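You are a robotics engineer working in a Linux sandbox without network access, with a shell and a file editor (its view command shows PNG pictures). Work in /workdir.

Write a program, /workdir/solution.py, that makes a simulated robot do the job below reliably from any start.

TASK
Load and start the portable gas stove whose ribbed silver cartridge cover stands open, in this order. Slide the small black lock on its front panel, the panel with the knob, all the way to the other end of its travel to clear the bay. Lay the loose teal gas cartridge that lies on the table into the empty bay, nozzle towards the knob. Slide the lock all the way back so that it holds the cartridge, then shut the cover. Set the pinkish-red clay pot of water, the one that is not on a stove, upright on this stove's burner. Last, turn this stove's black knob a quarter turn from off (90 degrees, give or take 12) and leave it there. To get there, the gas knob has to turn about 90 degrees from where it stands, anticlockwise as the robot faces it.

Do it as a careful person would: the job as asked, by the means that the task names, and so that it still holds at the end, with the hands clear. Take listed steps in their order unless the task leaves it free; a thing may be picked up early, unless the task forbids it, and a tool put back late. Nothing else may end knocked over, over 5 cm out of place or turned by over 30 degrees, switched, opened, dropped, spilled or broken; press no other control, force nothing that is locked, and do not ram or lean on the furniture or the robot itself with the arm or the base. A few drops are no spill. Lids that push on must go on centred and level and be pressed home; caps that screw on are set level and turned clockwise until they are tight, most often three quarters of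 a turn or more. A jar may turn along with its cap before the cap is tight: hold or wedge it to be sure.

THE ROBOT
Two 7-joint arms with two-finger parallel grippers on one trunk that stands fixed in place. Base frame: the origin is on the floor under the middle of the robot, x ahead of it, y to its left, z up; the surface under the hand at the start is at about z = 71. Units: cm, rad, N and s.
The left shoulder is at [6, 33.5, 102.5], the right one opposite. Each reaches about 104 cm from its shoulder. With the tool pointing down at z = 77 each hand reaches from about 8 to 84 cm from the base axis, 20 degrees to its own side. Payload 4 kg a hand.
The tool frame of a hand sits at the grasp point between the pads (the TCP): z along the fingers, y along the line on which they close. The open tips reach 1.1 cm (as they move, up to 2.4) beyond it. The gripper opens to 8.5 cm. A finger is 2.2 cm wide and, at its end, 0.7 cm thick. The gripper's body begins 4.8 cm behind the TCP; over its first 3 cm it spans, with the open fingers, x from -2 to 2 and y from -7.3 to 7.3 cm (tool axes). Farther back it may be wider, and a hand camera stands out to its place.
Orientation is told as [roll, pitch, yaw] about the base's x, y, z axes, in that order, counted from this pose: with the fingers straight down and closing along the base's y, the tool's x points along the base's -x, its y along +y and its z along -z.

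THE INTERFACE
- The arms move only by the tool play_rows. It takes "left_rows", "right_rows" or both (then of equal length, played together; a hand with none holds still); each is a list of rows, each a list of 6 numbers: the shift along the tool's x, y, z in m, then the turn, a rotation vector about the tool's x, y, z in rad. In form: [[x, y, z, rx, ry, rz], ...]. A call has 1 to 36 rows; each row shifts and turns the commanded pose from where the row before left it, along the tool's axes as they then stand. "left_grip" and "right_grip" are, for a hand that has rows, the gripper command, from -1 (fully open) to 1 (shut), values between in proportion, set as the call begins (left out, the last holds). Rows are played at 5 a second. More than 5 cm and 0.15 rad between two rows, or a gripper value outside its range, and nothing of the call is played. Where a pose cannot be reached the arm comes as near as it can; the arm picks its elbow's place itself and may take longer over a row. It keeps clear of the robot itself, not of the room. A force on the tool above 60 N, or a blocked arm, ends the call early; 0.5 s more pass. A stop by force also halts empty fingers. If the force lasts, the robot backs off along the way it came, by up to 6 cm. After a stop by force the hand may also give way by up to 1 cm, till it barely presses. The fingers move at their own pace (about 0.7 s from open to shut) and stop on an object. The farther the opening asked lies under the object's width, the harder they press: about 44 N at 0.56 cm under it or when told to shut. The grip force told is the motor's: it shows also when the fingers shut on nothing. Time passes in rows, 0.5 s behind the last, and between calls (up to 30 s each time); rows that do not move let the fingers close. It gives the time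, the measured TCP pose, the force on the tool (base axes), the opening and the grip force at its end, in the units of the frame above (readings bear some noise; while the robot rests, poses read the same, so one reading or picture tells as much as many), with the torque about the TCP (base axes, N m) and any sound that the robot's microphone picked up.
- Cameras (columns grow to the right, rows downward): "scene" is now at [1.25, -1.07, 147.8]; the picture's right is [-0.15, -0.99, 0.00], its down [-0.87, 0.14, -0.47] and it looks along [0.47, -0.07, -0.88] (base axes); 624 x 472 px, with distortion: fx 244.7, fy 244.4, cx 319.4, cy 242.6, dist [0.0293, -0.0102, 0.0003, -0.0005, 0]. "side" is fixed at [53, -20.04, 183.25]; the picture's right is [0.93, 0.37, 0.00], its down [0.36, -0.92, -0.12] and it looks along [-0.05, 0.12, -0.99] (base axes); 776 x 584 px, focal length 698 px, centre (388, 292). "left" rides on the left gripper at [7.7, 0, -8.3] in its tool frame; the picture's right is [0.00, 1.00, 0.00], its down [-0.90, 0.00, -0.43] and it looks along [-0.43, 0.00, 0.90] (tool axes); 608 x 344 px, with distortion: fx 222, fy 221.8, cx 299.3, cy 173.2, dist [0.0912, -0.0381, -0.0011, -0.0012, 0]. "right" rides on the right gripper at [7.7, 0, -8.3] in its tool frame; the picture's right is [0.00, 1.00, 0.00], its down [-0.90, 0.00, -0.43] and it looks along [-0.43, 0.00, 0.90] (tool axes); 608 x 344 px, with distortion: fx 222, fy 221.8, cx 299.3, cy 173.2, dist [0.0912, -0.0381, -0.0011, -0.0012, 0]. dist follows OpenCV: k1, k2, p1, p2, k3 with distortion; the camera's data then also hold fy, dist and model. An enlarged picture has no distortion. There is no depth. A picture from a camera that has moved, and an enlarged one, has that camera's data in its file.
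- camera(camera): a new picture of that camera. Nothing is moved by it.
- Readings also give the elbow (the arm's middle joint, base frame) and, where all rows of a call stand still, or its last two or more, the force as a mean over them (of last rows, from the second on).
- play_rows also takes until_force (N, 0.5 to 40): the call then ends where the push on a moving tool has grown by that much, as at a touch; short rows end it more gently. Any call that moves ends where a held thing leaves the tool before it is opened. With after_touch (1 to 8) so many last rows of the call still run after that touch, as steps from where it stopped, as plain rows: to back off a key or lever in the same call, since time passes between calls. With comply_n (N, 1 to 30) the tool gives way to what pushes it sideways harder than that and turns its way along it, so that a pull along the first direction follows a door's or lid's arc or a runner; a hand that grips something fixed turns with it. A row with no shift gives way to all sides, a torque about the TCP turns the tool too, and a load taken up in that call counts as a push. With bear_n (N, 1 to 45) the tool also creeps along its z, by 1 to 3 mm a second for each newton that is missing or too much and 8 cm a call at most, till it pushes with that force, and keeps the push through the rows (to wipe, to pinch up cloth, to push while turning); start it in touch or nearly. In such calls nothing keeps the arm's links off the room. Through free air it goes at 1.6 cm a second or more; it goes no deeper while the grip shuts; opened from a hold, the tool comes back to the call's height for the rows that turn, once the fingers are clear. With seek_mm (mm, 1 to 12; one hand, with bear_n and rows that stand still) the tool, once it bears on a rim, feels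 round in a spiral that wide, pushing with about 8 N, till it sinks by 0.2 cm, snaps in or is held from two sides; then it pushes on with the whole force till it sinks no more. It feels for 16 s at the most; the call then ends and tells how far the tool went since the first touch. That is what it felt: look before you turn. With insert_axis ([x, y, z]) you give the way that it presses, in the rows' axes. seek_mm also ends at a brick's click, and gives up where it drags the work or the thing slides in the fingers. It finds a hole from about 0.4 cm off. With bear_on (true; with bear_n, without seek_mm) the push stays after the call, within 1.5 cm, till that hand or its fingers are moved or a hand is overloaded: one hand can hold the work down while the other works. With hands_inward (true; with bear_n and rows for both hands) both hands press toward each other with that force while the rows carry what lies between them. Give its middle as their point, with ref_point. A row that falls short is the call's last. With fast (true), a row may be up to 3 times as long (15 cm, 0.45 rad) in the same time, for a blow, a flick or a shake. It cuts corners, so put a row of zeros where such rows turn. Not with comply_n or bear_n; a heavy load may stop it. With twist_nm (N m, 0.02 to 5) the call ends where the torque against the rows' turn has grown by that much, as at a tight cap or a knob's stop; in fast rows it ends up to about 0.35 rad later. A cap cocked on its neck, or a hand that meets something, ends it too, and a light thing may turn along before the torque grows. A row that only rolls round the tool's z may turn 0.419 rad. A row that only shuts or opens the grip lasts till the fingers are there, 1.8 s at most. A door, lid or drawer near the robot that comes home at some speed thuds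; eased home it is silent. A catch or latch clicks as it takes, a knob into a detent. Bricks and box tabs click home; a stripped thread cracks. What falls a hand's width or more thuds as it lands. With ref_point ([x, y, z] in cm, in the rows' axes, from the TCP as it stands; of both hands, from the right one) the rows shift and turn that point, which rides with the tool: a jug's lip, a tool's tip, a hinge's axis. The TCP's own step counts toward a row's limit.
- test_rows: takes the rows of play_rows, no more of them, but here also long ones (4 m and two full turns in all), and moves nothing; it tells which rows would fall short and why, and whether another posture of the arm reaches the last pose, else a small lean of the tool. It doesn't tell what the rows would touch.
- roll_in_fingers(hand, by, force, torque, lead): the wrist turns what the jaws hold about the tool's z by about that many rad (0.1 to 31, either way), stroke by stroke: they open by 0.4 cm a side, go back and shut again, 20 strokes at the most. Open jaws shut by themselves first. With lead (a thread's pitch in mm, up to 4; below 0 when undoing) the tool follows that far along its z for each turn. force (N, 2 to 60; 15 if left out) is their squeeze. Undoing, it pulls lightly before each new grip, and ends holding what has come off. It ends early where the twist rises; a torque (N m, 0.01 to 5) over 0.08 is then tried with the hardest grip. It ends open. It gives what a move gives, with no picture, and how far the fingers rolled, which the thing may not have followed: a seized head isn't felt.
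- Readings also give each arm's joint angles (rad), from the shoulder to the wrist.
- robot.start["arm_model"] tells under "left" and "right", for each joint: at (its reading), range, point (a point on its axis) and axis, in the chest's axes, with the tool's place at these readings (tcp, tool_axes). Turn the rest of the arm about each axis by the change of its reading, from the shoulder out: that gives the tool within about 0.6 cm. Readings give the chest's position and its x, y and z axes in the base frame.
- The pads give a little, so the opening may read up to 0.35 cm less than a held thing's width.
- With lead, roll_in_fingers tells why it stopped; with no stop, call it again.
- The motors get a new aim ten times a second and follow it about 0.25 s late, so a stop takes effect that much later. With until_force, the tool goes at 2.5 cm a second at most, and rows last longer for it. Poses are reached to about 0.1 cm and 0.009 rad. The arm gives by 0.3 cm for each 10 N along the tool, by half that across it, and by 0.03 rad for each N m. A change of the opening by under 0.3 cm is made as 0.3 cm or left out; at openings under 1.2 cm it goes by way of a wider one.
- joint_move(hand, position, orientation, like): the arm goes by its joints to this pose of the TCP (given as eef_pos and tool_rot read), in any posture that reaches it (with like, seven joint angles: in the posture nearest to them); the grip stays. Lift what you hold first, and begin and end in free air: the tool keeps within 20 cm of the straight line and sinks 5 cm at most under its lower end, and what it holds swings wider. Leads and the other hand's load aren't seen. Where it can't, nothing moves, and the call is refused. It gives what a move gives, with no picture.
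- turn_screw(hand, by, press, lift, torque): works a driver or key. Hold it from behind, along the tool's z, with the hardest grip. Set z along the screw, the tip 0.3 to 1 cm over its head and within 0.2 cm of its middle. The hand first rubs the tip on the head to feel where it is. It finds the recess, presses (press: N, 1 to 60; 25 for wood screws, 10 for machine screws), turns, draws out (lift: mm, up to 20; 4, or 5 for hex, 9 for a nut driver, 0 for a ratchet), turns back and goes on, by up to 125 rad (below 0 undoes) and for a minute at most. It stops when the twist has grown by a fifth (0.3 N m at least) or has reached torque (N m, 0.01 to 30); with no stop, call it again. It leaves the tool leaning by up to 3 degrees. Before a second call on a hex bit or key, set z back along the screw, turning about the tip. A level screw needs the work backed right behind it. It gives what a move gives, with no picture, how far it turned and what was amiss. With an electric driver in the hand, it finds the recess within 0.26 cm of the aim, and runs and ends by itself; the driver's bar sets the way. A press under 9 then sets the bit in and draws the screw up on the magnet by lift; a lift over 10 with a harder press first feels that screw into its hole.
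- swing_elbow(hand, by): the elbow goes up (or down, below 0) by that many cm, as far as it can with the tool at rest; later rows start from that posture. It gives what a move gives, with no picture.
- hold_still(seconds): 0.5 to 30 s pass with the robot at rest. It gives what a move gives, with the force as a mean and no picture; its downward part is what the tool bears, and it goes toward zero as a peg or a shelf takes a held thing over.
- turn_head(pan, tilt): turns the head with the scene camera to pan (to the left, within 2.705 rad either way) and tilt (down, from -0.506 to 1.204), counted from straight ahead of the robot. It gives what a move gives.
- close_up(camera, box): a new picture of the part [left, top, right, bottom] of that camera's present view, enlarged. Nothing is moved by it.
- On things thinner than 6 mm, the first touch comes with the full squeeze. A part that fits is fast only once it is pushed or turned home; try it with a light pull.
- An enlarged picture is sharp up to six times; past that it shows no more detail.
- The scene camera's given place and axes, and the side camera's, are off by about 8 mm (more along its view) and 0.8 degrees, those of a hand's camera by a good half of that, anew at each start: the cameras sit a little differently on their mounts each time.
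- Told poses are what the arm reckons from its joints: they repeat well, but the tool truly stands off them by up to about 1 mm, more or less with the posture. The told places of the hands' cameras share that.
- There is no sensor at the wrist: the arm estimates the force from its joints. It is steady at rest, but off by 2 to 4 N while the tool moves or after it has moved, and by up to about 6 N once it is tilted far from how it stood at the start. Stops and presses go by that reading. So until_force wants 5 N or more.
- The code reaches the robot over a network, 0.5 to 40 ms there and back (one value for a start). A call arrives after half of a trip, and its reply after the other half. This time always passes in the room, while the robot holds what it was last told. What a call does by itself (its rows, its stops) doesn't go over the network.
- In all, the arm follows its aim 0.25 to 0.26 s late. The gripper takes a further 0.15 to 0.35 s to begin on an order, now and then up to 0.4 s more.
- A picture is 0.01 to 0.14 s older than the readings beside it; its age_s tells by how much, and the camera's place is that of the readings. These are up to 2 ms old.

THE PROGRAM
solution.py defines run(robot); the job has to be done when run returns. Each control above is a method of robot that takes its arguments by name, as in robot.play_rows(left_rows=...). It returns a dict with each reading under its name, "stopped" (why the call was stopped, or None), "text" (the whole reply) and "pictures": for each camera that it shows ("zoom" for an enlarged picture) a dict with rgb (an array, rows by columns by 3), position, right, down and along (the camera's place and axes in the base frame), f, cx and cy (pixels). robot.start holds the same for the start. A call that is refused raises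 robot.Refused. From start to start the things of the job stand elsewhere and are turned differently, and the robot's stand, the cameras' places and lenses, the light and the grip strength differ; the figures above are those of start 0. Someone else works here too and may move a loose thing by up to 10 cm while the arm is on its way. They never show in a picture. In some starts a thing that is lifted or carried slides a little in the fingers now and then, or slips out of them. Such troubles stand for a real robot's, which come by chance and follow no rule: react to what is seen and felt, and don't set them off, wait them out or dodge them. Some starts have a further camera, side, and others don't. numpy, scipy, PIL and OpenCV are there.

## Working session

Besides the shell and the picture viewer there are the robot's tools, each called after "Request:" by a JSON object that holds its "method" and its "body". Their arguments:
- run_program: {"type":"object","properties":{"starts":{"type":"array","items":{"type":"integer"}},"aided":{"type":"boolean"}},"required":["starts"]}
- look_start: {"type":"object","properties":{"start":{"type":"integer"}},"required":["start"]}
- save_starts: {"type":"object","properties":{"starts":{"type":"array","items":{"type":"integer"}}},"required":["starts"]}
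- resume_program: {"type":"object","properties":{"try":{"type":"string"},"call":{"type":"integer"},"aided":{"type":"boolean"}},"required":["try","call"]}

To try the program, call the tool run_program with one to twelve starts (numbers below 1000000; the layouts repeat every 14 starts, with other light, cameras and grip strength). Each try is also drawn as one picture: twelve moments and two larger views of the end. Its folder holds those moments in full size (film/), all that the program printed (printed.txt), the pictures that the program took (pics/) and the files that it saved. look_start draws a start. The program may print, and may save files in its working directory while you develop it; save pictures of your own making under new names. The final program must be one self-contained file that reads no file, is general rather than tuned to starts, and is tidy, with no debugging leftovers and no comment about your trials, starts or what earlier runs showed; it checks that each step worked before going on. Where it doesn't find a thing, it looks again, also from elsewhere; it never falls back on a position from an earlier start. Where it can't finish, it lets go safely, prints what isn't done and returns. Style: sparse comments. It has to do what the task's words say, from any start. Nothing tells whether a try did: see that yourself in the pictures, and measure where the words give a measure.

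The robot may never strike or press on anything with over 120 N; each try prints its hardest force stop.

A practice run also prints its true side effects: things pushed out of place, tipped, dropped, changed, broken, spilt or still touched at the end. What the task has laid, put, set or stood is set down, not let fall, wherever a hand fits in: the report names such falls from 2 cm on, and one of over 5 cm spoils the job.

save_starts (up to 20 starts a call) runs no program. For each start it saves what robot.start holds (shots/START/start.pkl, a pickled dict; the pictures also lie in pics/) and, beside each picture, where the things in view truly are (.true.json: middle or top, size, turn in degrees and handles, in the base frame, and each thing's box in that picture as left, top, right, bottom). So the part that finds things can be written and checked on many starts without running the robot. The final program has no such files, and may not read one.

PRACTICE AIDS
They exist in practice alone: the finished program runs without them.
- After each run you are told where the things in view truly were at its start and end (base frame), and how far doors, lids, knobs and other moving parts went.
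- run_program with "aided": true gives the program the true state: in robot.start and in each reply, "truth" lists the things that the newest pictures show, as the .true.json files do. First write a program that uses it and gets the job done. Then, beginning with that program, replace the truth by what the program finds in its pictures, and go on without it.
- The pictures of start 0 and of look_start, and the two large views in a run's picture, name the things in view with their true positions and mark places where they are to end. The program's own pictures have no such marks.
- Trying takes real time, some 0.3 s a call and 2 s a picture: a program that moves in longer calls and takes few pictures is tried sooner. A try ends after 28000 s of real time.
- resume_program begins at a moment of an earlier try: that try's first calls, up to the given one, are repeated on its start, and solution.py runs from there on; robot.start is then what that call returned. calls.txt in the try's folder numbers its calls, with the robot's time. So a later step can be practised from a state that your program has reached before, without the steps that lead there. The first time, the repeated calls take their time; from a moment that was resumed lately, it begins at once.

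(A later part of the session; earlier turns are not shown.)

Request:
{"method": "run_program", "body": {"starts": [407,211,405,409,410,411,403,402], "aided": true}}

```text
start 407: the program ran to its end; ended at 257 s after 155 calls; force stops 0; side effects: none; picture: runs/062_start407/film.png
truly, at the start (base frame, cm): cartridge lock middle [38.9, 11.1, 78.2], slid to 4.2 (shut 0.0, open 4.2); gas cartridge middle [47.8, -12.0, 74.2], turned -90.0 degrees; first stove cartridge bay top [46.1, 9.2, 72.9], turned -86.0 degrees; cartridge cover middle [46.8, 0.8, 77.3], turned to 100.0 degrees (shut 0.0, open 100.0); clay pot middle [84.1, -15.3, 74.5], turned 48.0 degrees; first stove burner top [43.7, 26.2, 80.9], turned -86.0 degrees; gas knob middle [31.0, 7.9, 76.1], turned to 0.0 degrees (shut 0.0, open 100.0); wind guard middle [43.7, 26.2, 80.9], turned -86.0 degrees; gas stove middle [44.0, 21.4, 76.0], turned -86.0 degrees; folded hand towel middle [41.1, 48.1, 72.2], its own corners [[31.7, 53.3, 71.3], [31.6, 52.5, 71.9], [30.7, 51.6, 72.4], [32.3, 53.3, 73.0]], 27% lying open
truly, at the end (base frame, cm): cartridge lock middle [38.9, 11.1, 78.2], slid to 4.2 (shut 0.0, open 4.2); gas cartridge middle [46.0, 9.2, 76.2], turned -86.0 degrees; first stove cartridge bay top [46.1, 9.2, 72.9], turned -86.0 degrees; cartridge cover middle [46.2, 7.7, 78.9], turned to -0.0 degrees (shut 0.0, open 100.0); clay pot middle [44.5, 25.9, 84.4], turned 3.0 degrees; first stove burner top [43.7, 26.2, 80.9], turned -86.0 degrees; gas knob middle [31.0, 7.9, 76.1], turned to 91.3 degrees (shut 0.0, open 100.0); wind guard middle [43.7, 26.2, 80.9], turned -86.0 degrees; wooden pestle middle [43.1, 72.2, 85.1], turned -100.0 degrees; folded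 hand towel middle [41.1, 48.1, 72.2], its own corners [[31.7, 53.3, 71.3], [31.6, 52.5, 71.9], [30.7, 51.6, 72.4], [32.3, 53.3, 73.0]], 27% lying open; gas stove middle [44.0, 21.4, 76.0], turned -86.0 degrees
truly, parts that move: cartridge lock slides from 0 (shut) to 42 (open) mm: 42 at the start, -0 to 42 on the way, 42 at the end; cartridge cover turns from 0 (shut) to 100 (open) degrees: 100 at the start, -0 to 100 on the way, -0 at the end; gas knob turns from 0 (shut) to 100 (open) degrees: 0 at the start, 0 to 91.3 on the way, 91.3 at the end
Done.

start 211: the program ran to its end; ended at 258 s after 155 calls; force stops 0; side effects: none; picture: runs/062_start211/film.png
truly, at the start (base frame, cm): cartridge lock middle [38.9, 11.1, 78.2], slid to 4.2 (shut 0.0, open 4.2); gas cartridge middle [47.8, -12.0, 74.2], turned -90.0 degrees; first stove cartridge bay top [46.1, 9.2, 72.9], turned -86.0 degrees; cartridge cover middle [46.8, 0.8, 77.3], turned to 100.0 degrees (shut 0.0, open 100.0); clay pot middle [84.1, -15.3, 74.5], turned 48.0 degrees; first stove burner top [43.7, 26.2, 80.9], turned -86.0 degrees; gas knob middle [31.0, 7.9, 76.1], turned to 0.0 degrees (shut 0.0, open 100.0); wind guard middle [43.7, 26.2, 80.9], turned -86.0 degrees; gas stove middle [44.0, 21.4, 76.0], turned -86.0 degrees; folded hand towel middle [41.1, 48.1, 72.2], its own corners [[31.7, 53.3, 71.3], [31.6, 52.5, 71.9], [30.7, 51.6, 72.4], [32.3, 53.3, 73.0]], 27% lying open
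truly, at the end (base frame, cm): cartridge lock middle [38.9, 11.1, 78.2], slid to 4.2 (shut 0.0, open 4.2); gas cartridge middle [46.2, 9.6, 76.2], turned -86.0 degrees; first stove cartridge bay top [46.1, 9.2, 72.9], turned -86.0 degrees; cartridge cover middle [46.2, 7.7, 78.9], turned to -0.0 degrees (shut 0.0, open 100.0); clay pot middle [44.6, 25.8, 84.4], turned 1.0 degrees; first stove burner top [43.7, 26.2, 80.9], turned -86.0 degrees; gas knob middle [31.0, 7.9, 76.1], turned to 89.9 degrees (shut 0.0, open 100.0); wind guard middle [43.7, 26.2, 80.9], turned -86.0 degrees; wooden pestle middle [43.1, 72.2, 85.1], turned -100.0 degrees; folded hand towel middle [41.1, 48.1, 72.2], its own corners [[31.7, 53.3, 71.3], [31.6, 52.5, 71.9], [30.7, 51.6, 72.4], [32.3, 53.3, 73.0]], 27% lying open; gas stove middle [44.0, 21.4, 76.0], turned -86.0 degrees
truly, parts that move: cartridge lock slides from 0 (shut) to 42 (open) mm: 42 at the start, -0 to 42 on the way, 42 at the end; cartridge cover turns from 0 (shut) to 100 (open) degrees: 100 at the start, -0 to 100 on the way, -0 at the end; gas knob turns from 0 (shut) to 100 (open) degrees: 0 at the start, 0 to 89.9 on the way, 89.9 at the end
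Done.

start 405: the program ran to its end; ended at 254 s after 156 calls; force stops 0; side effects: none; picture: runs/062_start405/film.png
truly, at the start (base frame, cm): cartridge lock middle [48.9, 6.1, 78.2], slid to 4.2 (shut 0.0, open 4.2); gas cartridge middle [57.9, -17.0, 74.2], turned -90.0 degrees; first stove cartridge bay top [56.1, 4.2, 72.9], turned -85.0 degrees; cartridge cover middle [56.8, -4.2, 77.3], turned to 100.0 degrees (shut 0.0, open 100.0); clay pot middle [84.8, -17.1, 74.5], turned 8.0 degrees; first stove burner top [53.7, 21.2, 80.9], turned -85.0 degrees; gas knob middle [41.0, 2.9, 76.1], turned to 0.0 degrees (shut 0.0, open 100.0); wind guard middle [53.7, 21.2, 80.9], turned -85.0 degrees; gas stove middle [54.0, 16.4, 76.0], turned -85.0 degrees
truly, at the end (base frame, cm): cartridge lock middle [48.9, 6.1, 78.2], slid to 4.2 (shut 0.0, open 4.2); gas cartridge middle [56.2, 4.6, 76.2], turned -86.0 degrees; first stove cartridge bay top [56.1, 4.2, 72.9], turned -86.0 degrees; cartridge cover middle [56.2, 2.7, 78.9], turned to -0.0 degrees (shut 0.0, open 100.0); clay pot middle [53.8, 21.3, 84.4], turned -26.0 degrees; first stove burner top [53.7, 21.2, 80.9], turned -86.0 degrees; gas knob middle [41.0, 2.9, 76.1], turned to 91.5 degrees (shut 0.0, open 100.0); wooden pestle middle [53.1, 67.2, 85.1], turned -100.0 degrees; folded hand towel middle [51.1, 43.1, 72.2], its own corners [[41.7, 48.3, 71.3], [41.6, 47.5, 71.9], [40.7, 46.6, 72.4], [42.3, 48.4, 73.0]], 27% lying open; wind guard middle [53.7, 21.3, 80.9], turned -85.0 degrees; wooden mortar middle [51.7, 70.4, 79.4], turned -50.0 degrees
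truly, parts that move: cartridge lock slides from 0 (shut) to 42 (open) mm: 42 at the start, -0 to 42 on the way, 42 at the end; cartridge cover turns from 0 (shut) to 100 (open) degrees: 100 at the start, -0 to 100 on the way, -0 at the end; gas knob turns from 0 (shut) to 100 (open) degrees: 0 at the start, 0 to 91.5 on the way, 91.5 at the end
Done.

start 409: the program ran to its end; ended at 257 s after 155 calls; force stops 0; side effects: none; picture: runs/062_start409/film.png
truly, at the start (base frame, cm): cartridge lock middle [38.9, 11.1, 78.2], slid to 4.2 (shut 0.0, open 4.2); gas cartridge middle [47.8, -12.0, 74.2], turned -90.0 degrees; first stove cartridge bay top [46.1, 9.2, 72.9], turned -86.0 degrees; cartridge cover middle [46.8, 0.8, 77.3], turned to 100.0 degrees (shut 0.0, open 100.0); clay pot middle [80.1, -14.2, 74.5], turned -83.0 degrees; first stove burner top [43.7, 26.2, 80.9], turned -86.0 degrees; gas knob middle [31.0, 7.9, 76.1], turned to 0.0 degrees (shut 0.0, open 100.0); wind guard middle [43.7, 26.2, 80.9], turned -86.0 degrees; gas stove middle [44.0, 21.4, 76.0], turned -86.0 degrees; folded hand towel middle [41.1, 48.1, 72.2], its own corners [[31.7, 53.3, 71.3], [31.6, 52.5, 71.9], [30.7, 51.6, 72.4], [32.3, 53.3, 73.0]], 27% lying open
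truly, at the end (base frame, cm): cartridge lock middle [38.8, 11.0, 78.2], slid to 4.2 (shut 0.0, open 4.2); gas cartridge middle [46.1, 9.6, 76.2], turned -86.0 degrees; first stove cartridge bay top [46.1, 9.2, 72.9], turned -86.0 degrees; cartridge cover middle [46.2, 7.7, 78.9], turned to -0.0 degrees (shut 0.0, open 100.0); clay pot middle [43.8, 26.2, 84.4], turned -69.0 degrees; first stove burner top [43.7, 26.2, 80.9], turned -86.0 degrees; gas knob middle [30.9, 7.9, 76.1], turned to 91.8 degrees (shut 0.0, open 100.0); wind guard middle [43.7, 26.2, 80.9], turned -86.0 degrees; wooden pestle middle [43.1, 72.2, 85.1], turned -100.0 degrees; folded hand towel middle [41.1, 48.1, 72.2], its own corners [[31.7, 53.3, 71.3], [31.6, 52.5, 71.9], [30.7, 51.6, 72.4], [32.3, 53.3, 73.0]], 27% lying open; gas stove middle [44.0, 21.4, 76.0], turned -86.0 degrees
truly, parts that move: cartridge lock slides from 0 (shut) to 42 (open) mm: 42 at the start, -0 to 42 on the way, 42 at the end; cartridge cover turns from 0 (shut) to 100 (open) degrees: 100 at the start, -0 to 100 on the way, -0 at the end; gas knob turns from 0 (shut) to 100 (open) degrees: 0 at the start, 0 to 91.8 on the way, 91.8 at the end
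Done.

start 410: the program ran to its end; ended at 260 s after 159 calls; force stops 0; side effects: none; picture: runs/062_start410/film.png
truly, at the start (base frame, cm): cartridge lock middle [43.9, 6.1, 78.2], slid to 4.2 (shut 0.0, open 4.2); gas cartridge middle [52.9, -17.0, 74.2], turned -90.0 degrees; first stove cartridge bay top [51.1, 4.2, 72.9], turned -85.0 degrees; cartridge cover middle [51.8, -4.2, 77.3], turned to 100.0 degrees (shut 0.0, open 100.0); clay pot middle [90.9, -0.3, 74.5], turned -78.0 degrees; first stove burner top [48.7, 21.2, 80.9], turned -85.0 degrees; gas knob middle [36.0, 2.9, 76.1], turned to 0.0 degrees (shut 0.0, open 100.0); wind guard middle [48.7, 21.2, 80.9], turned -85.0 degrees; gas stove middle [49.0, 16.4, 76.0], turned -85.0 degrees; folded hand towel middle [46.1, 43.1, 72.2], its own corners [[36.7, 48.3, 71.3], [36.6, 47.5, 71.9], [35.7, 46.6, 72.4], [37.3, 48.4, 73.0]], 27% lying open
truly, at the end (base frame, cm): cartridge lock middle [43.9, 6.1, 78.2], slid to 4.2 (shut 0.0, open 4.2); gas cartridge middle [51.7, 4.6, 76.2], turned -86.0 degrees; first stove cartridge bay top [51.1, 4.2, 72.9], turned -86.0 degrees; cartridge cover middle [51.2, 2.8, 78.9], turned to -0.0 degrees (shut 0.0, open 100.0); clay pot middle [48.7, 21.4, 84.4], turned -64.0 degrees; first stove burner top [48.7, 21.2, 80.9], turned -86.0 degrees; gas knob middle [36.0, 2.9, 76.1], turned to 89.9 degrees (shut 0.0, open 100.0); wooden pestle middle [48.1, 67.2, 85.1], turned -100.0 degrees; folded hand towel middle [46.1, 43.1, 72.2], its own corners [[36.7, 48.3, 71.3], [36.6, 47.5, 71.9], [35.7, 46.6, 72.4], [37.3, 48.4, 73.0]], 27% lying open; wind guard middle [48.7, 21.2, 80.9], turned -86.0 degrees; wooden mortar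 middle [46.7, 70.4, 79.4], turned -50.0 degrees
truly, parts that move: cartridge lock slides from 0 (shut) to 42 (open) mm: 42 at the start, -0 to 42 on the way, 42 at the end; cartridge cover turns from 0 (shut) to 100 (open) degrees: 100 at the start, -0 to 100 on the way, -0 at the end; gas knob turns from 0 (shut) to 100 (open) degrees: 0 at the start, 0 to 89.9 on the way, 89.9 at the end
Done.

start 411: the program ran to its end; ended at 282 s after 177 calls; force stops 0; side effects: none; picture: runs/062_start411/film.png
truly, at the start (base frame, cm): cartridge lock middle [43.9, 1.1, 78.2], slid to 4.2 (shut 0.0, open 4.2); gas cartridge middle [52.8, -22.0, 74.2], turned -90.0 degrees; first stove cartridge bay top [51.1, -0.8, 72.9], turned -86.0 degrees; cartridge cover middle [51.8, -9.2, 77.3], turned to 100.0 degrees (shut 0.0, open 100.0); clay pot middle [89.8, -7.0, 74.5], turned -174.0 degrees; first stove burner top [48.7, 16.2, 80.9], turned -86.0 degrees; gas knob middle [36.0, -2.1, 76.1], turned to 0.0 degrees (shut 0.0, open 100.0); wind guard middle [48.7, 16.2, 80.9], turned -86.0 degrees; gas stove middle [49.0, 11.4, 76.0], turned -86.0 degrees; folded hand towel middle [46.1, 38.1, 72.2], its own corners [[36.7, 43.3, 71.3], [36.6, 42.5, 71.9], [35.7, 41.6, 72.4], [37.3, 43.3, 73.0]], 27% lying open
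truly, at the end (base frame, cm): cartridge lock middle [43.9, 1.1, 78.2], slid to 4.2 (shut 0.0, open 4.2); gas cartridge middle [51.7, -0.4, 76.2], turned 95.0 degrees; first stove cartridge bay top [51.1, -0.8, 72.9], turned -86.0 degrees; cartridge cover middle [51.2, -2.3, 78.9], turned to -0.0 degrees (shut 0.0, open 100.0); clay pot middle [48.5, 16.2, 84.4], turned -179.0 degrees; first stove burner top [48.7, 16.2, 80.9], turned -86.0 degrees; gas knob middle [36.0, -2.1, 76.1], turned to 86.8 degrees (shut 0.0, open 100.0); wooden mortar middle [46.7, 65.4, 79.4], turned -50.0 degrees; folded hand towel middle [46.1, 38.1, 72.2], its own corners [[36.7, 43.3, 71.3], [36.6, 42.5, 71.9], [35.7, 41.6, 72.4], [37.3, 43.3, 73.0]], 27% lying open; chopping board middle [48.1, 62.5, 72.9], turned -90.0 degrees; wind guard middle [48.7, 16.2, 80.9], turned -86.0 degrees
truly, parts that move: cartridge lock slides from 0 (shut) to 42 (open) mm: 42 at the start, -0 to 42 on the way, 42 at the end; cartridge cover turns from 0 (shut) to 100 (open) degrees: 100 at the start, -0 to 100 on the way, -0 at the end; gas knob turns from 0 (shut) to 100 (open) degrees: 0 at the start, 0 to 86.8 on the way, 86.8 at the end
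Done.

start 403: the program ran to its end; ended at 259 s after 155 calls; force stops 0; side effects: none; picture: runs/062_start403/film.png
truly, at the start (base frame, cm): cartridge lock middle [43.9, 6.1, 78.2], slid to 4.2 (shut 0.0, open 4.2); gas cartridge middle [52.8, -17.0, 74.2], turned -90.0 degrees; first stove cartridge bay top [51.1, 4.2, 72.9], turned -86.0 degrees; cartridge cover middle [51.8, -4.2, 77.3], turned to 100.0 degrees (shut 0.0, open 100.0); clay pot middle [90.4, -13.7, 74.5], turned -80.0 degrees; first stove burner top [48.7, 21.2, 80.9], turned -86.0 degrees; gas knob middle [36.0, 2.9, 76.1], turned to 0.0 degrees (shut 0.0, open 100.0); wind guard middle [48.7, 21.2, 80.9], turned -86.0 degrees; gas stove middle [49.0, 16.4, 76.0], turned -86.0 degrees; folded hand towel middle [46.1, 43.1, 72.2], its own corners [[36.7, 48.3, 71.3], [36.6, 47.5, 71.9], [35.7, 46.6, 72.4], [37.3, 48.3, 73.0]], 27% lying open
truly, at the end (base frame, cm): cartridge lock middle [43.9, 6.1, 78.2], slid to 4.2 (shut 0.0, open 4.2); gas cartridge middle [51.4, 4.1, 76.1], turned -87.0 degrees; first stove cartridge bay top [51.1, 4.2, 72.9], turned -86.0 degrees; cartridge cover middle [51.2, 2.7, 78.9], turned to -0.0 degrees (shut 0.0, open 100.0); clay pot middle [48.8, 21.3, 84.4], turned -65.0 degrees; first stove burner top [48.7, 21.2, 80.9], turned -86.0 degrees; gas knob middle [36.0, 2.9, 76.1], turned to 89.8 degrees (shut 0.0, open 100.0); wooden pestle middle [48.1, 67.2, 85.1], turned -100.0 degrees; folded hand towel middle [46.1, 43.1, 72.2], its own corners [[36.7, 48.3, 71.3], [36.6, 47.5, 71.9], [35.7, 46.6, 72.4], [37.3, 48.3, 73.0]], 27% lying open; wind guard middle [48.7, 21.2, 80.9], turned -86.0 degrees; wooden mortar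 middle [46.7, 70.4, 79.4], turned -50.0 degrees
truly, parts that move: cartridge lock slides from 0 (shut) to 42 (open) mm: 42 at the start, -0 to 42 on the way, 42 at the end; cartridge cover turns from 0 (shut) to 100 (open) degrees: 100 at the start, -0 to 100 on the way, -0 at the end; gas knob turns from 0 (shut) to 100 (open) degrees: 0 at the start, 0 to 89.8 on the way, 89.8 at the end
Done.

start 402: the program ran to its end; ended at 260 s after 156 calls; force stops 0; side effects: none; picture: runs/062_start402/film.png
truly, at the start (base frame, cm): cartridge lock middle [48.9, 6.1, 78.2], slid to 4.2 (shut 0.0, open 4.2); gas cartridge middle [57.8, -17.0, 74.2], turned -90.0 degrees; first stove cartridge bay top [56.1, 4.2, 72.9], turned -86.0 degrees; cartridge cover middle [56.8, -4.2, 77.3], turned to 100.0 degrees (shut 0.0, open 100.0); clay pot middle [89.2, -23.4, 74.5], turned 44.0 degrees; first stove burner top [53.7, 21.2, 80.9], turned -86.0 degrees; gas knob middle [41.0, 2.9, 76.1], turned to 0.0 degrees (shut 0.0, open 100.0); wind guard middle [53.7, 21.2, 80.9], turned -86.0 degrees; gas stove middle [54.0, 16.4, 76.0], turned -86.0 degrees; folded hand towel middle [51.1, 43.1, 72.2], its own corners [[41.7, 48.3, 71.3], [41.6, 47.5, 71.9], [40.7, 46.6, 72.4], [42.3, 48.3, 73.0]], 27% lying open
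truly, at the end (base frame, cm): cartridge lock middle [48.9, 6.1, 78.2], slid to 4.2 (shut 0.0, open 4.2); gas cartridge middle [56.1, 4.6, 76.2], turned -85.0 degrees; first stove cartridge bay top [56.1, 4.2, 72.9], turned -86.0 degrees; cartridge cover middle [56.2, 2.7, 78.9], turned to -0.0 degrees (shut 0.0, open 100.0); clay pot middle [53.7, 21.3, 84.4], turned 0.0 degrees; first stove burner top [53.7, 21.2, 80.9], turned -86.0 degrees; gas knob middle [41.0, 2.9, 76.1], turned to 90.3 degrees (shut 0.0, open 100.0); wooden pestle middle [53.1, 67.2, 85.1], turned -100.0 degrees; folded hand towel middle [51.1, 43.1, 72.2], its own corners [[41.7, 48.3, 71.3], [41.6, 47.5, 71.9], [40.7, 46.6, 72.4], [42.3, 48.3, 73.0]], 27% lying open; wind guard middle [53.7, 21.2, 80.9], turned -86.0 degrees; wooden mortar middle [51.7, 70.4, 79.4], turned -50.0 degrees
truly, parts that move: cartridge lock slides from 0 (shut) to 42 (open) mm: 42 at the start, -0 to 42 on the way, 42 at the end; cartridge cover turns from 0 (shut) to 100 (open) degrees: 100 at the start, -0 to 100 on the way, -0 at the end; gas knob turns from 0 (shut) to 100 (open) degrees: 0 at the start, 0 to 90.3 on the way, 90.3 at the end
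Done.
```

```bash
cd /workdir; sh dev/pair.sh 062
```

```text
062_start211 F21 cart 1 shift 0 open 0 left 0 tow 1 take 2 carry 1 lock 5 knob 1 inner 6 w 0.82 0.94 down [(85.82, 85.81, False)] sup 0.77 joint 0 short 0 Done.
062_start402 F34 cart 1 shift 0 open 0 left 0 tow 1 take 2 carry 1 lock 5 knob 1 inner 3 w 0.76 0.79 down [(85.8, 85.81, False)] sup 0.83 joint 1 short 1 Done.
062_start403 F29 cart 1 shift 0 open 0 left 0 tow 1 take 2 carry 1 lock 5 knob 1 inner 4 w 1.08 1.27 down [(85.74, 85.94, False)] sup 0.84 joint 0 short 0 Done.
062_start405 F43 cart 1 shift 0 open 0 left 0 tow 1 take 2 carry 1 lock 5 knob 1 inner 4 w 0.65 0.79 down [(85.94, 86.54, False)] sup 0.79 joint 1 short 1 Done.
062_start407 F23 cart 1 shift 0 open 0 left 0 tow 1 take 2 carry 1 lock 5 knob 1 inner 4 w 0.67 0.99 down [(86.24, 86.38, True)] sup 0.79 joint 0 short 0 Done.
062_start409 F39 cart 1 shift 0 open 0 left 0 tow 1 take 2 carry 1 lock 5 knob 1 inner 6 w 1.04 1.31 down [(85.61, 86.03, False)] sup 0.77 joint 0 short 0 Done.
062_start410 F28 cart 1 shift 0 open 0 left 0 tow 1 take 2 carry 1 lock 5 knob 1 inner 5 w 1.07 1.2 down [(85.68, 85.91, False)] sup 0.88 joint 0 short 0 Done.
062_start411 F27 cart 2 shift 0 open 0 left 0 tow 1 take 2 carry 1 lock 6 knob 1 inner 7 w 0.92 1.0 down [(85.99, 85.89, False)] sup 0.9 joint 0 short 2 Done.
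```

```bash
cd /workdir; Q=1 W=260 ./lg 062_start407 "== tow_pot" 48; echo; Q=1 W=300 ./lg 062_start402 "TEST right" 6;  grep -B6 "TEST right" runs/062_start402/log.txt | cut -c1-250; grep "TEST .* short" runs/062_start411/log.txt runs/062_start405/log.txt
```

```text
140.1 #95 == tow_pot [61.92, -18.24, 70.97]
141.7 #96   rows 5  [49.63, -15.98, 94.03] F [0.8, 1.6, -0.8] w 3.83 q [0.7, 0.3, 0.2, 2.0, 0.4, 0.6, 0.6] 
147.2 #98   rows 25 {g -1.0} [60.55, -19.03, 101.89] F [0.6, 1.3, 0.1] w 8.53 q [0.1, 0.8, -0.4, 0.9, 0.3, 1.6, 2.9] 
147.2 #99   camera right pot=([62.5, -17.1, 74.5], 54.0, 0)
147.2 #99 see_pot [62.27 -17.05 70.95 | 0.0 0.0 54.2]
147.2 #99 == view_pot [62.27 -17.05 70.95 | 0.0 0.0 54.2]
155.7 #103   rows 36 {g 0.10} [65.88, -28.13, 94.04] F [1.1, 2.9, 2.0] w 3.8 q [-0.0, 0.9, 0.1, 0.9, -0.4, 1.5, 0.5] 
156.6 #104   rows 2 {g 0.10} [65.86, -28.12, 94.03] F [1.1, 2.9, 1.9] w 3.8 q [-0.0, 0.9, 0.1, 0.9, -0.4, 1.5, 0.5] 
158.1 #105   rows 5  [66.31, -28.0, 84.35] F [0.3, 1.3, -0.4] w 3.8 q [-0.0, 1.0, 0.1, 1.0, -0.4, 1.3, 0.6] 
158.1 #106   camera right
158.1 #106 fit_pose ([62.39 -17.01 70.92 | 0.0 0.0 54.3] 0.97)
158.1 #106 == pot_still_there True
162.8 #107   rows 13 {uf: 9} [65.31, -25.35, 75.84] F [0.8, 0.8, -0.7] w 3.8 q [0.0, 1.1, 0.1, 1.1, -0.4, 1.1, 0.6] 
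162.8 #108   camera right
162.8 #108 fit_pose ([62.41 -16.95 71.06 | 0.0 0.0 54.3] 0.79)
162.8 #108 == pot_still_there True
164.2 #109   rows 1 {g 1.0} [65.32, -25.43, 75.86] F [-0.1, -1.2, -0.1] w 0.99 q [0.0, 1.1, 0.1, 1.1, -0.4, 1.1, 0.6] 
164.2 #109 == take_pot True
170.2 #110   LEFT 27 [58.1, -6.07, 84.24] F [2.7, 2.7, -0.2] M [-0.7, 0.38, -0.13] w 3.8 q [0.3, 0.9, -0.4, 1.3, 0.2, 0.7, -1.1] 
174.8 #111   LEFT 13 [59.19, -8.8, 75.89] F [-1.2, 1.4, -2.3] M [-0.46, -0.04, 0.14] w 3.8 q [0.4, 1.0, -0.4, 1.2, 0.3, 0.6, -1.1] 
176.1 #112   LEFT 1 [59.26, -8.67, 75.88] F [0.5, 3.2, -1.9] M [-0.41, 0.29, 0.4] w 0.99 q [0.4, 1.0, -0.4, 1.2, 0.3, 0.6, -1.1] 
176.1 #112 == join_left_hand None
176.1 #113   TEST every row is in reach
178.1 #114   rows 7  [65.28, -25.3, 77.75] F [0.3, -2.4, -2.3] w 0.99 q [0.0, 1.0, 0.1, 1.1, -0.4, 1.2, 0.6] 
178.1 #114   LEFT 7 [59.31, -8.58, 77.75] F [1.4, 4.7, -6.6] M [-0.56, 0.01, 0.29] w 0.99 q [0.4, 1.0, -0.4, 1.2, 0.2, 0.7, -1.1] 
182.0 #115   rows 17  [65.2, -25.41, 95.27] F [-0.3, -2.4, -4.4] w 0.99 q [0.0, 0.9, 0.1, 0.9, -0.4, 1.5, 0.4] 
182.0 #115   LEFT 17 [59.21, -8.65, 95.3] F [-0.6, 3.9, -6.7] M [-0.54, -0.13, 0.48] w 0.99 q [0.4, 0.8, -0.5, 1.0, 0.2, 1.1, -1.1] 
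189.0 #116   rows 32  [39.71, 18.39, 95.24] F [-2.7, -2.1, -1.5] w 0.99 q [1.2, 0.6, 0.4, 1.4, -0.4, 0.9, -1.1] 
189.0 #116   LEFT 32 [47.75, 34.25, 95.43] F [4.6, 2.0, -7.2] M [0.15, 0.42, 0.47] w 0.87 q [-0.8, 0.6, -0.9, 1.6, 0.2, 1.2, 0.3] 
191.5 #117   rows 10  [39.79, 18.39, 88.87] F [-3.3, -0.4, -1.8] w 0.99 q [1.2, 0.7, 0.3, 1.5, -0.4, 0.7, -1.1] 
191.5 #117   LEFT 10 [48.05, 34.22, 89.0] F [5.0, 3.0, -6.2] M [0.43, 0.18, 0.39] w 0.75 q [-0.7, 0.7, -0.8, 1.7, 0.2, 1.1, 0.3] 
194.6 #118   rows 15 {uf: 7} [39.85, 18.41, 86.24] F [1.7, -0.6, -0.9] w 0.99 q [1.1, 0.7, 0.3, 1.5, -0.4, 0.6, -1.1] STOP 13 touch
194.6 #118   LEFT 15 [48.22, 34.19, 86.38] F [1.1, 1.1, -3.7] M [-0.03, 0.31, 0.12] w 0.67 q [-0.7, 0.7, -0.8, 1.7, 0.3, 1.0, 0.3] STOP 13 touch
195.8 #119   rows 1 {g 0.10, 'left_grip': 0.107981220657277} [39.86, 18.42, 86.25] F [2.0, 0.6, -1.0] w 3.77 q [1.1, 0.7, 0.3, 1.5, -0.4, 0.6, -1.1] 
195.8 #119   LEFT 1 [48.1, 34.21, 86.38] F [1.0, 0.1, -2.2] M [-0.32, 0.41, -0.11] w 3.77 q [-0.7, 0.7, -0.8, 1.7, 0.3, 1.0, 0.3] 
198.1 #120   rows 9  [38.69, 15.77, 94.75] F [1.1, 1.9, 0.1] w 3.77 q [1.2, 0.5, 0.3, 1.5, -0.4, 0.8, -1.1] 
200.4 #121   LEFT 9 [49.2, 36.78, 95.02] F [1.8, 0.1, -1.3] M [-0.24, 0.48, -0.29] w 3.77 q [-0.7, 0.7, -0.8, 1.5, 0.2, 1.3, 0.4] 
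203.2 #122   LEFT 11 [34.86, 45.13, 111.83] F [2.5, 1.3, -1.8] M [-0.26, 0.3, -0.1] w 3.77 q [-1.5, 0.0, -1.1, 1.6, 0.0, 1.5, 1.4] 
203.2 #122 == let_go None
203.2 #122 == carry_pot [43.61, 26.31, 80.95]
211.0 #124   rows 36 {g -1.0} [34.31, 21.92, 104.72] F [1.7, 1.0, -2.0] w 8.53 q [1.1, 0.9, -0.1, 0.4, 0.2, 1.9, 1.4] 
213.9 #125   rows 12 {g -1.0} [33.15, 23.68, 107.44] F [2.6, 1.9, 0.7] w 8.53 q [1.2, 0.7, -0.2, 0.9, 0.4, 1.5, 2.0] 
213.9 #126   camera right pot=([44.5, 25.9, 84.4], 3.0, 0)
213.9 #126 see_pot [44.10 25.91 80.97 | 0.0 0.0 2.3]
213.9 #126 == view_pot [44.10 25.91 80.97 | 0.0 0.0 2.3]
213.9 #126 == set_pot None
217.0 #128   rows 9 {g -1.0} [24.27, 11.45, 94.04] F [2.5, 3.4, -1.5] w 8.53 q [1.3, 0.5, -0.1, 1.7, 0.5, 1.0, 1.5] 
218.5 #129   rows 5  [24.28, 11.43, 85.01] F [2.4, 0.7, 0.4] w 8.53 q [1.4, 0.6, -0.1, 1.8, 0.6, 0.7, 1.3] 

205.8 #124   TEST right hand would fall short: row 2 (row 2: joint 6 at its end (1 is at the shoulder); short by 8.1 cm and 1.92 rad; another posture of the arm reaches the last pose)
214.9 #125   joint_move {'hand': 'right', 'position': [43.37817459775153, 18.493703448331445, 107.52469811917017], 'orientation': [0.0, -0.3403392041388946, 0.17453292519943292], 'like': [0.0, 0.8, -0.8, 1.3, 0.6, 1.2, 2.2]}
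216.4 #126   rows 2 {g -1.0} [43.33, 18.47, 107.56] F [-0.9, -1.6, -2.2] w 8.52 q [0.7, 0.8, -1.1, 0.9, 1.0, 1.6, 1.9] 
216.4 #127   camera right pot=([53.7, 21.3, 84.4], 0.0, 0)
216.4 #127 see_pot [53.52 21.22 81.05 | 0.0 0.0 -0.6]
216.4 #127 == view_pot [53.52 21.22 81.05 | 0.0 0.0 -0.6]
197.8 #120   LEFT 1 [57.72, 29.12, 85.85] F [3.0, -1.0, -1.0] M [-0.22, 0.47, 0.13] w 3.84 q [-0.3, 0.8, -0.4, 1.4, 0.0, 1.1, 0.4] 
200.2 #121   rows 9  [48.8, 10.61, 94.32] F [-0.5, 0.1, -1.9] w 3.76 q [0.8, 0.6, 0.1, 1.4, -0.3, 0.8, -1.0] 
202.5 #122   LEFT 9 [59.0, 31.39, 94.1] F [1.8, -2.1, -2.2] M [0.04, 0.35, 0.12] w 3.84 q [-0.3, 0.8, -0.4, 1.2, -0.0, 1.4, 0.4] 
205.8 #123   LEFT 14 [35.13, 45.16, 111.96] F [0.6, -0.7, -1.0] M [0.06, 0.15, 0.11] w 3.84 q [-0.8, 0.0, -0.4, 1.6, 0.0, 1.5, 1.4] 
205.8 #123 == let_go None
205.8 #123 == carry_pot [53.87, 21.05, 81.03]
205.8 #124   TEST right hand would fall short: row 2 (row 2: joint 6 at its end (1 is at the shoulder); short by 8.1 cm and 1.92 rad; another posture of the arm reaches the last pose)
runs/062_start411/log.txt:202.3 #133   TEST right hand would fall short: row 3, 4, 5 (row 3: joint 7 at its end (1 is at the shoulder); short by 7.8 cm and 0.14 rad; no clear posture reaches the last pose from here; it does with the tool turned by [0.244, -0.105, 0.0] rad about the base axes)
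runs/062_start411/log.txt:202.3 #134   TEST right hand would fall short: row 3, 4, 5 (row 3: joint 7 at its end (1 is at the shoulder); short by 12.9 cm and 0.297 rad; no clear posture reaches the last pose from here; it does with the tool turned by [0.192, -0.175, 0.0] rad about the base axes
runs/062_start405/log.txt:200.7 #124   TEST right hand would fall short: row 1, 2 (row 1: joint 4, 6 at its end (1 is at the shoulder); short by 1.4 cm and 0.332 rad; another posture of the arm reaches the last pose)
```

```bash
cd /workdir; W=200 X="fit_pose" ./lg 062_start411 "== slide_lock" 70
```

```text
 41.4 #34 == slide_lock None
 44.9 #36   rows 12 {g -1.0} [58.49, -23.08, 94.24] F [1.4, 1.3, 0.4] w 8.48 
 44.9 #37   camera right
 44.9 #37 see_pot None
 44.9 #37 see_cartridge ([55.46 -22.08 74.18 | 0.0 0.0 -0.2] 1.00)
 44.9 #37 see_cartridge ([55.46 -22.08 74.18 | 0.0 0.0 -0.2] 1.00)
 44.9 #37 see_cartridge ([57.79 -22.07 74.32 | 0.0 0.0 0.2] 0.75)
 44.9 #37 == view_cartridge [52.90 -22.07 74.18 | 0.0 0.0 179.8]
 44.9 #37 == find_cartridge [52.90 -22.07 74.18 | 0.0 0.0 179.8]
 44.9 #38 == lies_well True
 44.9 #38 cover_angle None
 44.9 #38 == cover_shut False
 44.9 #38 lock_place 9.60
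 44.9 #38 == slide_lock None
 46.9 #40   rows 5 {g -1.0} [55.0, -22.03, 94.09] F [0.3, 0.0, -1.2] w 8.52 
 48.4 #41   rows 5  [55.08, -22.11, 85.09] F [-0.1, 1.7, 1.3] w 8.52 
 48.4 #42   camera right
 48.4 #42 == cartridge_still_there [52.88 -22.12 74.23 | 0.0 0.0 -179.9]
 53.4 #43   rows 11 {uf: 10} [55.11, -22.09, 75.14] F [-0.6, 0.7, 1.3] w 8.48 
 55.3 #44   rows 1 {g 1.0} [55.12, -22.11, 75.17] F [0.7, 0.3, 2.1] w 0.0 
 55.3 #44 == grasp_cartridge False
 55.3 #44 == take_cartridge False
 57.0 #45   rows 1 {g -1.0} [55.13, -22.11, 75.18] F [0.7, 0.2, 2.2] w 8.52 
 59.4 #46   rows 9  [55.12, -22.15, 84.21] F [0.8, -1.2, 0.2] w 8.52 
 59.4 #46 == let_go None
 59.4 #46 == put_back None
 60.9 #47   rows 5  [55.14, -22.16, 94.01] F [-0.8, 1.2, 0.2] w 8.52 
 63.6 #49   rows 11 {g -1.0} [40.06, 1.26, 96.07] F [1.1, -0.2, 0.0] w 8.52 
 63.6 #50   camera right cartridge=([48.5, -25.0, 74.2], 38.0, 90)
 63.6 #50 == inspect None
 63.6 #50 == cartridge_seated False
 67.5 #52   rows 13 {g -1.0} [51.62, -27.84, 94.26] F [-0.8, 0.6, 0.3] w 8.52 
 67.5 #53   camera right
 67.5 #53 see_pot None
 67.5 #53 see_cartridge ([48.44 -25.16 74.11 | 0.0 0.0 128.2] 1.00)
 67.5 #53 see_cartridge ([48.44 -25.16 74.11 | 0.0 0.0 128.2] 0.99)
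 67.5 #53 see_cartridge ([47.16 -23.54 74.20 | 0.0 0.0 128.0] 0.64)
 67.5 #53 == view_cartridge [48.44 -25.16 74.11 | 0.0 0.0 128.2]
 67.5 #53 == find_cartridge [48.44 -25.16 74.11 | 0.0 0.0 128.2]
 67.5 #54 == lies_well True
 67.5 #54 cover_angle None
 67.5 #54 == cover_shut False
 67.5 #54 lock_place 9.55
 67.5 #54 == slide_lock None
 71.4 #56   rows 14 {g -1.0} [49.69, -26.79, 94.08] F [0.1, 0.5, 0.4] w 8.52 
 72.9 #57   rows 5  [49.8, -26.87, 85.01] F [-0.8, 1.0, 1.4] w 8.52 
 72.9 #58   camera right
 72.9 #58 == cartridge_still_there [48.50 -25.13 74.20 | 0.0 0.0 128.2]
 77.9 #59   rows 11 {uf: 10} [49.85, -26.9, 75.07] F [0.0, -0.2, 1.8] w 8.52 
 79.7 #60   rows 1 {g 1.0} [49.85, -26.93, 75.1] F [-1.1, 0.7, 2.0] w 6.44 
 79.7 #60 == grasp_cartridge True
 81.0 #61   rows 4  [49.88, -26.94, 78.1] F [-1.1, 0.8, -5.2] w 6.44 
 81.0 #62   camera right cartridge=([48.5, -25.1, 77.2], 38.0, 90)
 81.0 #62 == cartridge_in_hand [2.25 0.05 0.85 | 180.0 -0.4 0.2]
 81.0 #62 == held_firmly True
 83.7 #63   rows 8  [49.92, -26.89, 90.33] F [-0.9, 0.7, -3.7] w 6.44 
 83.7 #64   camera right cartridge=([48.5, -25.0, 89.5], 38.0, 90)
 83.7 #64 == cartridge_in_hand [2.22 0.02 0.86 | 180.0 -0.5 0.2]
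 83.7 #64 == held_firmly True
 83.7 #64 == take_cartridge True
 88.0 #65   rows 15  [53.19, -4.02, 92.18] F [-1.1, -0.8, -3.1] w 6.44 
 88.0 #66   camera right cartridge=([51.2, -3.8, 90.9], 123.0, 105)
 88.0 #66 == cartridge_in_hand [2.23 0.00 0.92 | 180.0 -0.6 0.1]
 90.1 #67   rows 4  [53.1, -2.92, 87.15] F [0.8, -0.7, -1.0] w 6.44 
 90.1 #68   camera right cartridge=([51.1, -2.7, 85.9], 122.0, 104)
 90.1 #68 == cartridge_in_hand [2.25 0.03 0.78 | -180.0 0.0 0.2]
 92.0 #69   rows 4  [53.09, -2.58, 85.1] F [-1.3, 2.6, -2.1] w 6.44 
 95.6 #70   rows 14 {uf: 7} [53.01, -1.48, 79.62] F [0.7, -0.9, -1.5] w 6.44 STOP 13 touch
 96.7 #71   rows 1 {g -0.61} [53.03, -1.53, 79.6] F [0.4, 2.2, 0.6] w 6.88 
 99.0 #72   rows 8 {uf: 10} [53.05, -2.14, 82.61] F [-0.4, 0.6, 0.0] w 6.88 
```

```bash
cd /workdir; Q=1 W=200 X="fit_pose\|camera\|see_pot" ./lg 062_start411 "== handy_place" 56 | sed 's/ F \[[^]]*\]//; s/ M \[[^]]*\]//'; for t in 403 409 410; do Q=1 W=200 X="fit_pose\|camera\|see_pot" ./lg 062_start$t "== join_left" 14 | sed 's/ M \[[^]]*\]//' | tail -8; done
```

```text
143.9 #104 == handy_place [55.91, -25.11, 71.0]
147.7 #107   rows 13 {g 0.10} [80.37, -14.87, 94.02] w 3.8 q [-0.1, 1.0, -1.0, 0.9, 1.0, 1.0, 1.7] 
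149.2 #108   rows 5  [80.27, -14.98, 83.85] w 3.8 q [-0.1, 1.1, -0.9, 1.1, 1.1, 0.8, 1.6] 
149.2 #109 == pot_still_there True
153.9 #110   rows 13 {uf: 9} [84.26, -13.75, 75.97] w 3.8 q [-0.0, 1.3, -0.8, 0.9, 1.1, 0.8, 1.6] 
153.9 #111 == pot_still_there True
155.3 #112   rows 1 {g 1.0} [84.22, -13.83, 75.86] w 0.96 q [-0.0, 1.3, -0.8, 0.8, 1.1, 0.8, 1.7] 
155.3 #112 == take_pot True
163.5 #113   rows 35  [50.42, -32.0, 75.92] w 0.88 q [-0.7, 0.9, -0.8, 2.3, 2.3, 0.5, 0.4] 
165.6 #114   rows 1 {g 0.10} [50.4, -31.98, 75.99] w 3.76 q [-0.7, 0.9, -0.8, 2.3, 2.3, 0.5, 0.3] 
167.9 #115   rows 9  [46.38, -33.24, 83.9] w 3.76 q [-0.8, 0.6, -0.8, 2.4, 2.1, 0.2, 0.4] 
167.9 #115 == let_go None
167.9 #115 == tow_pot [55.91, -25.11, 71.0]
170.2 #116   rows 5  [46.34, -33.3, 94.07] w 3.76 q [-0.0, 0.1, 0.2, 2.3, 2.5, -0.4, 0.0] 
173.8 #118   rows 15 {g -1.0} [56.86, -25.62, 102.29] w 8.52 q [0.3, 0.7, 0.4, 1.0, 2.9, -1.7, 0.2] 
173.8 #119 == view_pot [55.80 -24.63 70.96 | 0.0 0.0 10.5]
182.0 #123   rows 36 {g 0.10} [60.21, -35.63, 94.12] w 3.84 q [0.2, 0.9, 1.0, 1.1, 2.3, -1.7, -2.1] 
182.7 #124   rows 1 {g 0.10} [60.21, -35.67, 94.1] w 3.84 q [0.2, 0.9, 1.0, 1.1, 2.3, -1.7, -2.1] 
184.2 #125   rows 5  [59.81, -35.51, 84.33] w 3.84 q [0.2, 1.0, 0.9, 1.3, 2.2, -1.5, -2.0] 
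184.2 #126 == pot_still_there True
188.9 #127   rows 13 {uf: 9} [58.78, -32.94, 75.89] w 3.84 q [0.3, 1.1, 0.9, 1.4, 2.1, -1.3, -2.0] 
188.9 #128 == pot_still_there True
190.3 #129   rows 1 {g 1.0} [58.81, -32.95, 75.87] w 1.0 q [0.3, 1.1, 0.9, 1.4, 2.1, -1.3, -2.0] 
190.3 #129 == take_pot True
196.4 #130   LEFT 28 [51.65, -13.73, 84.26] w 3.76 q [0.6, 0.8, -0.2, 1.3, 0.0, 0.7, -1.1] 
201.0 #131   LEFT 13 [52.8, -16.25, 75.88] w 3.76 q [0.6, 1.0, -0.2, 1.3, 0.0, 0.6, -1.1] 
202.3 #132   LEFT 1 [52.76, -16.18, 75.83] w 1.0 q [0.6, 1.0, -0.2, 1.3, 0.0, 0.6, -1.1] 
202.3 #132 == join_left_hand None
202.3 #133   TEST right hand would fall short: row 3, 4, 5 (row 3: joint 7 at its end (1 is at the shoulder); short by 7.8 cm and 0.14 rad; no clear posture reaches the last pose from here; it does wi
202.3 #134   TEST right hand would fall short: row 3, 4, 5 (row 3: joint 7 at its end (1 is at the shoulder); short by 12.9 cm and 0.297 rad; no clear posture reaches the last pose from here; it does 
202.3 #135   TEST every row is in reach
204.2 #136   rows 7  [58.82, -32.97, 77.8] w 1.0 q [0.3, 1.1, 0.9, 1.4, 2.1, -1.4, -2.0] 
204.2 #136   LEFT 7 [52.52, -16.27, 77.61] w 1.0 q [0.6, 1.0, -0.2, 1.3, 0.0, 0.6, -1.1] 
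208.2 #137   rows 17  [58.91, -32.96, 95.28] w 0.96 q [0.3, 0.8, 1.0, 1.2, 2.3, -1.7, -2.2] 
208.2 #137   LEFT 17 [52.51, -16.27, 95.1] w 0.92 q [0.6, 0.8, -0.2, 1.1, 0.0, 1.0, -1.1] 
214.1 #138   rows 27  [49.51, 7.32, 95.27] w 0.92 q [1.1, 0.8, 1.1, 1.4, 2.1, -1.4, -3.1] 
214.1 #138   LEFT 27 [47.95, 25.05, 95.33] w 0.96 q [-0.3, 0.4, -0.4, 1.8, -0.2, 1.0, -0.0] 
216.6 #139   rows 10  [49.53, 7.4, 88.84] w 0.92 q [1.1, 0.9, 1.0, 1.4, 2.0, -1.3, -3.0] 
216.6 #139   LEFT 10 [47.79, 25.12, 88.95] w 0.96 q [-0.3, 0.5, -0.4, 1.9, -0.2, 0.8, 0.0] 
219.9 #140   rows 14 {uf: 7} [49.58, 7.3, 85.99] w 0.96 q [1.1, 0.9, 1.0, 1.5, 2.0, -1.2, -2.9] 
219.9 #140   LEFT 14 [47.87, 25.06, 85.89] w 0.96 q [-0.3, 0.6, -0.4, 1.9, -0.2, 0.7, 0.0] 
222.1 #141   rows 1 {g 0.10, 'left_grip': 0.107981220657277} [49.62, 7.29, 86.03] w 3.8 q [1.1, 0.9, 1.0, 1.5, 2.0, -1.2, -2.9] 
222.1 #141   LEFT 1 [47.82, 25.03, 85.88] w 3.84 q [-0.3, 0.6, -0.4, 1.9, -0.2, 0.7, 0.0] 
224.4 #142   rows 9  [49.53, 4.74, 94.28] w 3.8 q [1.1, 0.8, 1.1, 1.4, 2.1, -1.4, -3.0] 
226.8 #143   LEFT 9 [47.85, 27.88, 94.33] w 3.84 q [-0.4, 0.4, -0.4, 1.8, -0.2, 1.0, 0.1] 
230.7 #144   LEFT 17 [35.04, 44.85, 112.04] w 3.84 q [-0.8, 0.0, -0.4, 1.6, 0.0, 1.5, 1.4] 
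230.7 #144 == let_go None
230.7 #144 == carry_pot [48.86, 16.15, 80.95]
238.4 #146   rows 36 {g -1.0} [42.38, 13.15, 108.64] w 8.52 q [1.2, 0.7, 0.7, 0.8, 2.8, -1.7, -0.8] 
240.1 #147   rows 6 {g -1.0} [41.84, 13.82, 109.6] w 8.52 q [1.3, 0.7, 0.7, 0.9, 2.8, -1.6, -0.5] 
240.1 #148 == view_pot [49.21 16.79 80.99 | 0.0 0.0 57.8]
240.1 #148 == set_pot None
243.2 #150   rows 10 {g -1.0} [29.67, 1.23, 94.06] w 8.52 q [2.2, 0.6, 1.4, 2.0, 2.7, -0.8, -0.5] 
244.8 #151   rows 5  [29.44, 1.32, 85.0] w 8.52 q [1.9, 0.6, 1.0, 2.1, 2.7, -0.4, -0.6] 
244.8 #152 knob_angle -1.08
244.8 #152 == read_knob -1.08
188.7 #116   rows 26  [44.73, 13.3, 95.54] F [-2.7, 3.0, -3.5] w 1.08 q [1.5, 0.6, 0.6, 1.6, 0.2, 0.7, -1.7] 
188.7 #116   LEFT 26 [52.68, 28.92, 95.9] F [0.0, -4.4, -3.8] w 1.23 q [-1.0, 0.5, -1.1, 2.0, -0.0, 0.5, 0.5] 
191.3 #117   rows 10  [44.93, 13.26, 88.91] F [-3.2, 4.1, -3.7] w 1.08 q [1.5, 0.7, 0.6, 1.6, 0.2, 0.5, -1.8] 
191.3 #117   LEFT 10 [52.79, 28.94, 89.2] F [-0.3, -3.6, -1.9] w 1.23 q [-0.9, 0.7, -0.9, 2.1, 0.0, 0.3, 0.5] 
194.8 #118   rows 15 {uf: 7} [44.93, 13.26, 85.74] F [-1.0, 3.2, -2.0] w 1.08 q [1.5, 0.8, 0.6, 1.7, 0.2, 0.5, -1.8] 
194.8 #118   LEFT 15 [52.77, 28.95, 85.94] F [-0.2, -3.9, -1.6] w 1.23 q [-0.9, 0.7, -0.9, 2.1, 0.1, 0.2, 0.5] 
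196.9 #119   rows 1 {g 0.10, 'left_grip': 0.107981220657277} [44.93, 13.23, 85.73] F [-2.3, -0.4, 0.1] w 3.83 q [1.5, 0.8, 0.6, 1.6, 0.2, 0.5, -1.8] 
196.9 #119   LEFT 1 [52.83, 28.91, 86.06] F [0.3, -0.6, 0.2] w 3.8 q [-0.9, 0.7, -0.9, 2.1, 0.1, 0.2, 0.5] 
187.1 #116   rows 28  [39.91, 18.31, 94.96] F [-1.8, 2.5, -0.9] w 1.04 q [1.7, 0.7, 0.8, 1.5, 0.0, 0.8, -1.7] 
187.1 #116   LEFT 28 [47.62, 33.91, 95.73] F [4.2, -4.4, -5.7] w 1.31 q [-1.2, 0.5, -1.1, 2.1, -0.2, 0.6, 0.8] 
189.7 #117   rows 10  [40.1, 18.15, 88.71] F [-2.5, 3.5, 1.5] w 1.04 q [1.6, 0.8, 0.7, 1.5, 0.1, 0.7, -1.8] 
189.7 #117   LEFT 10 [47.89, 33.77, 89.19] F [3.8, -6.4, -6.1] w 1.31 q [-1.1, 0.6, -1.0, 2.1, -0.2, 0.4, 0.8] 
193.0 #118   rows 14 {uf: 7} [40.15, 18.21, 85.61] F [-1.6, 1.6, 2.7] w 1.04 q [1.6, 0.9, 0.6, 1.5, 0.1, 0.6, -1.9] 
193.0 #118   LEFT 14 [47.99, 33.8, 86.03] F [4.2, -3.1, -3.6] w 1.31 q [-1.1, 0.7, -0.9, 2.2, -0.1, 0.3, 0.8] 
195.3 #119   rows 1 {g 0.10, 'left_grip': 0.107981220657277} [40.06, 18.31, 85.66] F [1.3, 1.2, -1.3] w 3.76 q [1.6, 0.9, 0.6, 1.5, 0.1, 0.6, -1.9] 
195.3 #119   LEFT 1 [47.88, 33.76, 85.9] F [0.8, -2.2, 0.6] w 3.76 q [-1.1, 0.7, -0.9, 2.1, -0.1, 0.3, 0.9] 
191.8 #120   rows 26  [44.81, 13.31, 95.21] F [-1.7, 2.6, -2.5] w 1.07 q [1.4, 0.6, 0.4, 1.6, 0.4, 0.7, -1.9] 
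191.8 #120   LEFT 26 [52.46, 29.11, 95.68] F [4.8, -3.8, -5.8] w 1.15 q [-0.9, 0.5, -0.9, 2.0, -0.2, 0.5, 0.6] 
194.3 #121   rows 10  [44.99, 13.31, 88.88] F [0.5, 3.4, -1.2] w 1.12 q [1.4, 0.7, 0.5, 1.6, 0.4, 0.6, -2.0] 
194.3 #121   LEFT 10 [52.68, 29.1, 89.36] F [1.3, -2.4, -3.4] w 1.15 q [-0.9, 0.6, -0.9, 2.0, -0.2, 0.3, 0.7] 
197.9 #122   rows 15 {uf: 7} [44.99, 13.31, 85.68] F [-0.7, 1.9, 2.6] w 1.12 q [1.4, 0.8, 0.5, 1.6, 0.4, 0.5, -2.0] 
197.9 #122   LEFT 15 [52.62, 29.15, 85.91] F [5.3, -1.0, -1.3] w 1.15 q [-0.8, 0.7, -0.8, 2.1, -0.1, 0.3, 0.7] 
199.6 #123   rows 1 {g 0.10, 'left_grip': 0.107981220657277} [45.1, 13.2, 85.54] F [0.0, -1.0, 0.2] w 3.8 q [1.4, 0.8, 0.5, 1.7, 0.5, 0.5, -2.0] 
199.6 #123   LEFT 1 [52.65, 29.13, 85.95] F [2.0, -0.7, -1.3] w 3.85 q [-0.8, 0.7, -0.8, 2.1, -0.1, 0.3, 0.7] 
```

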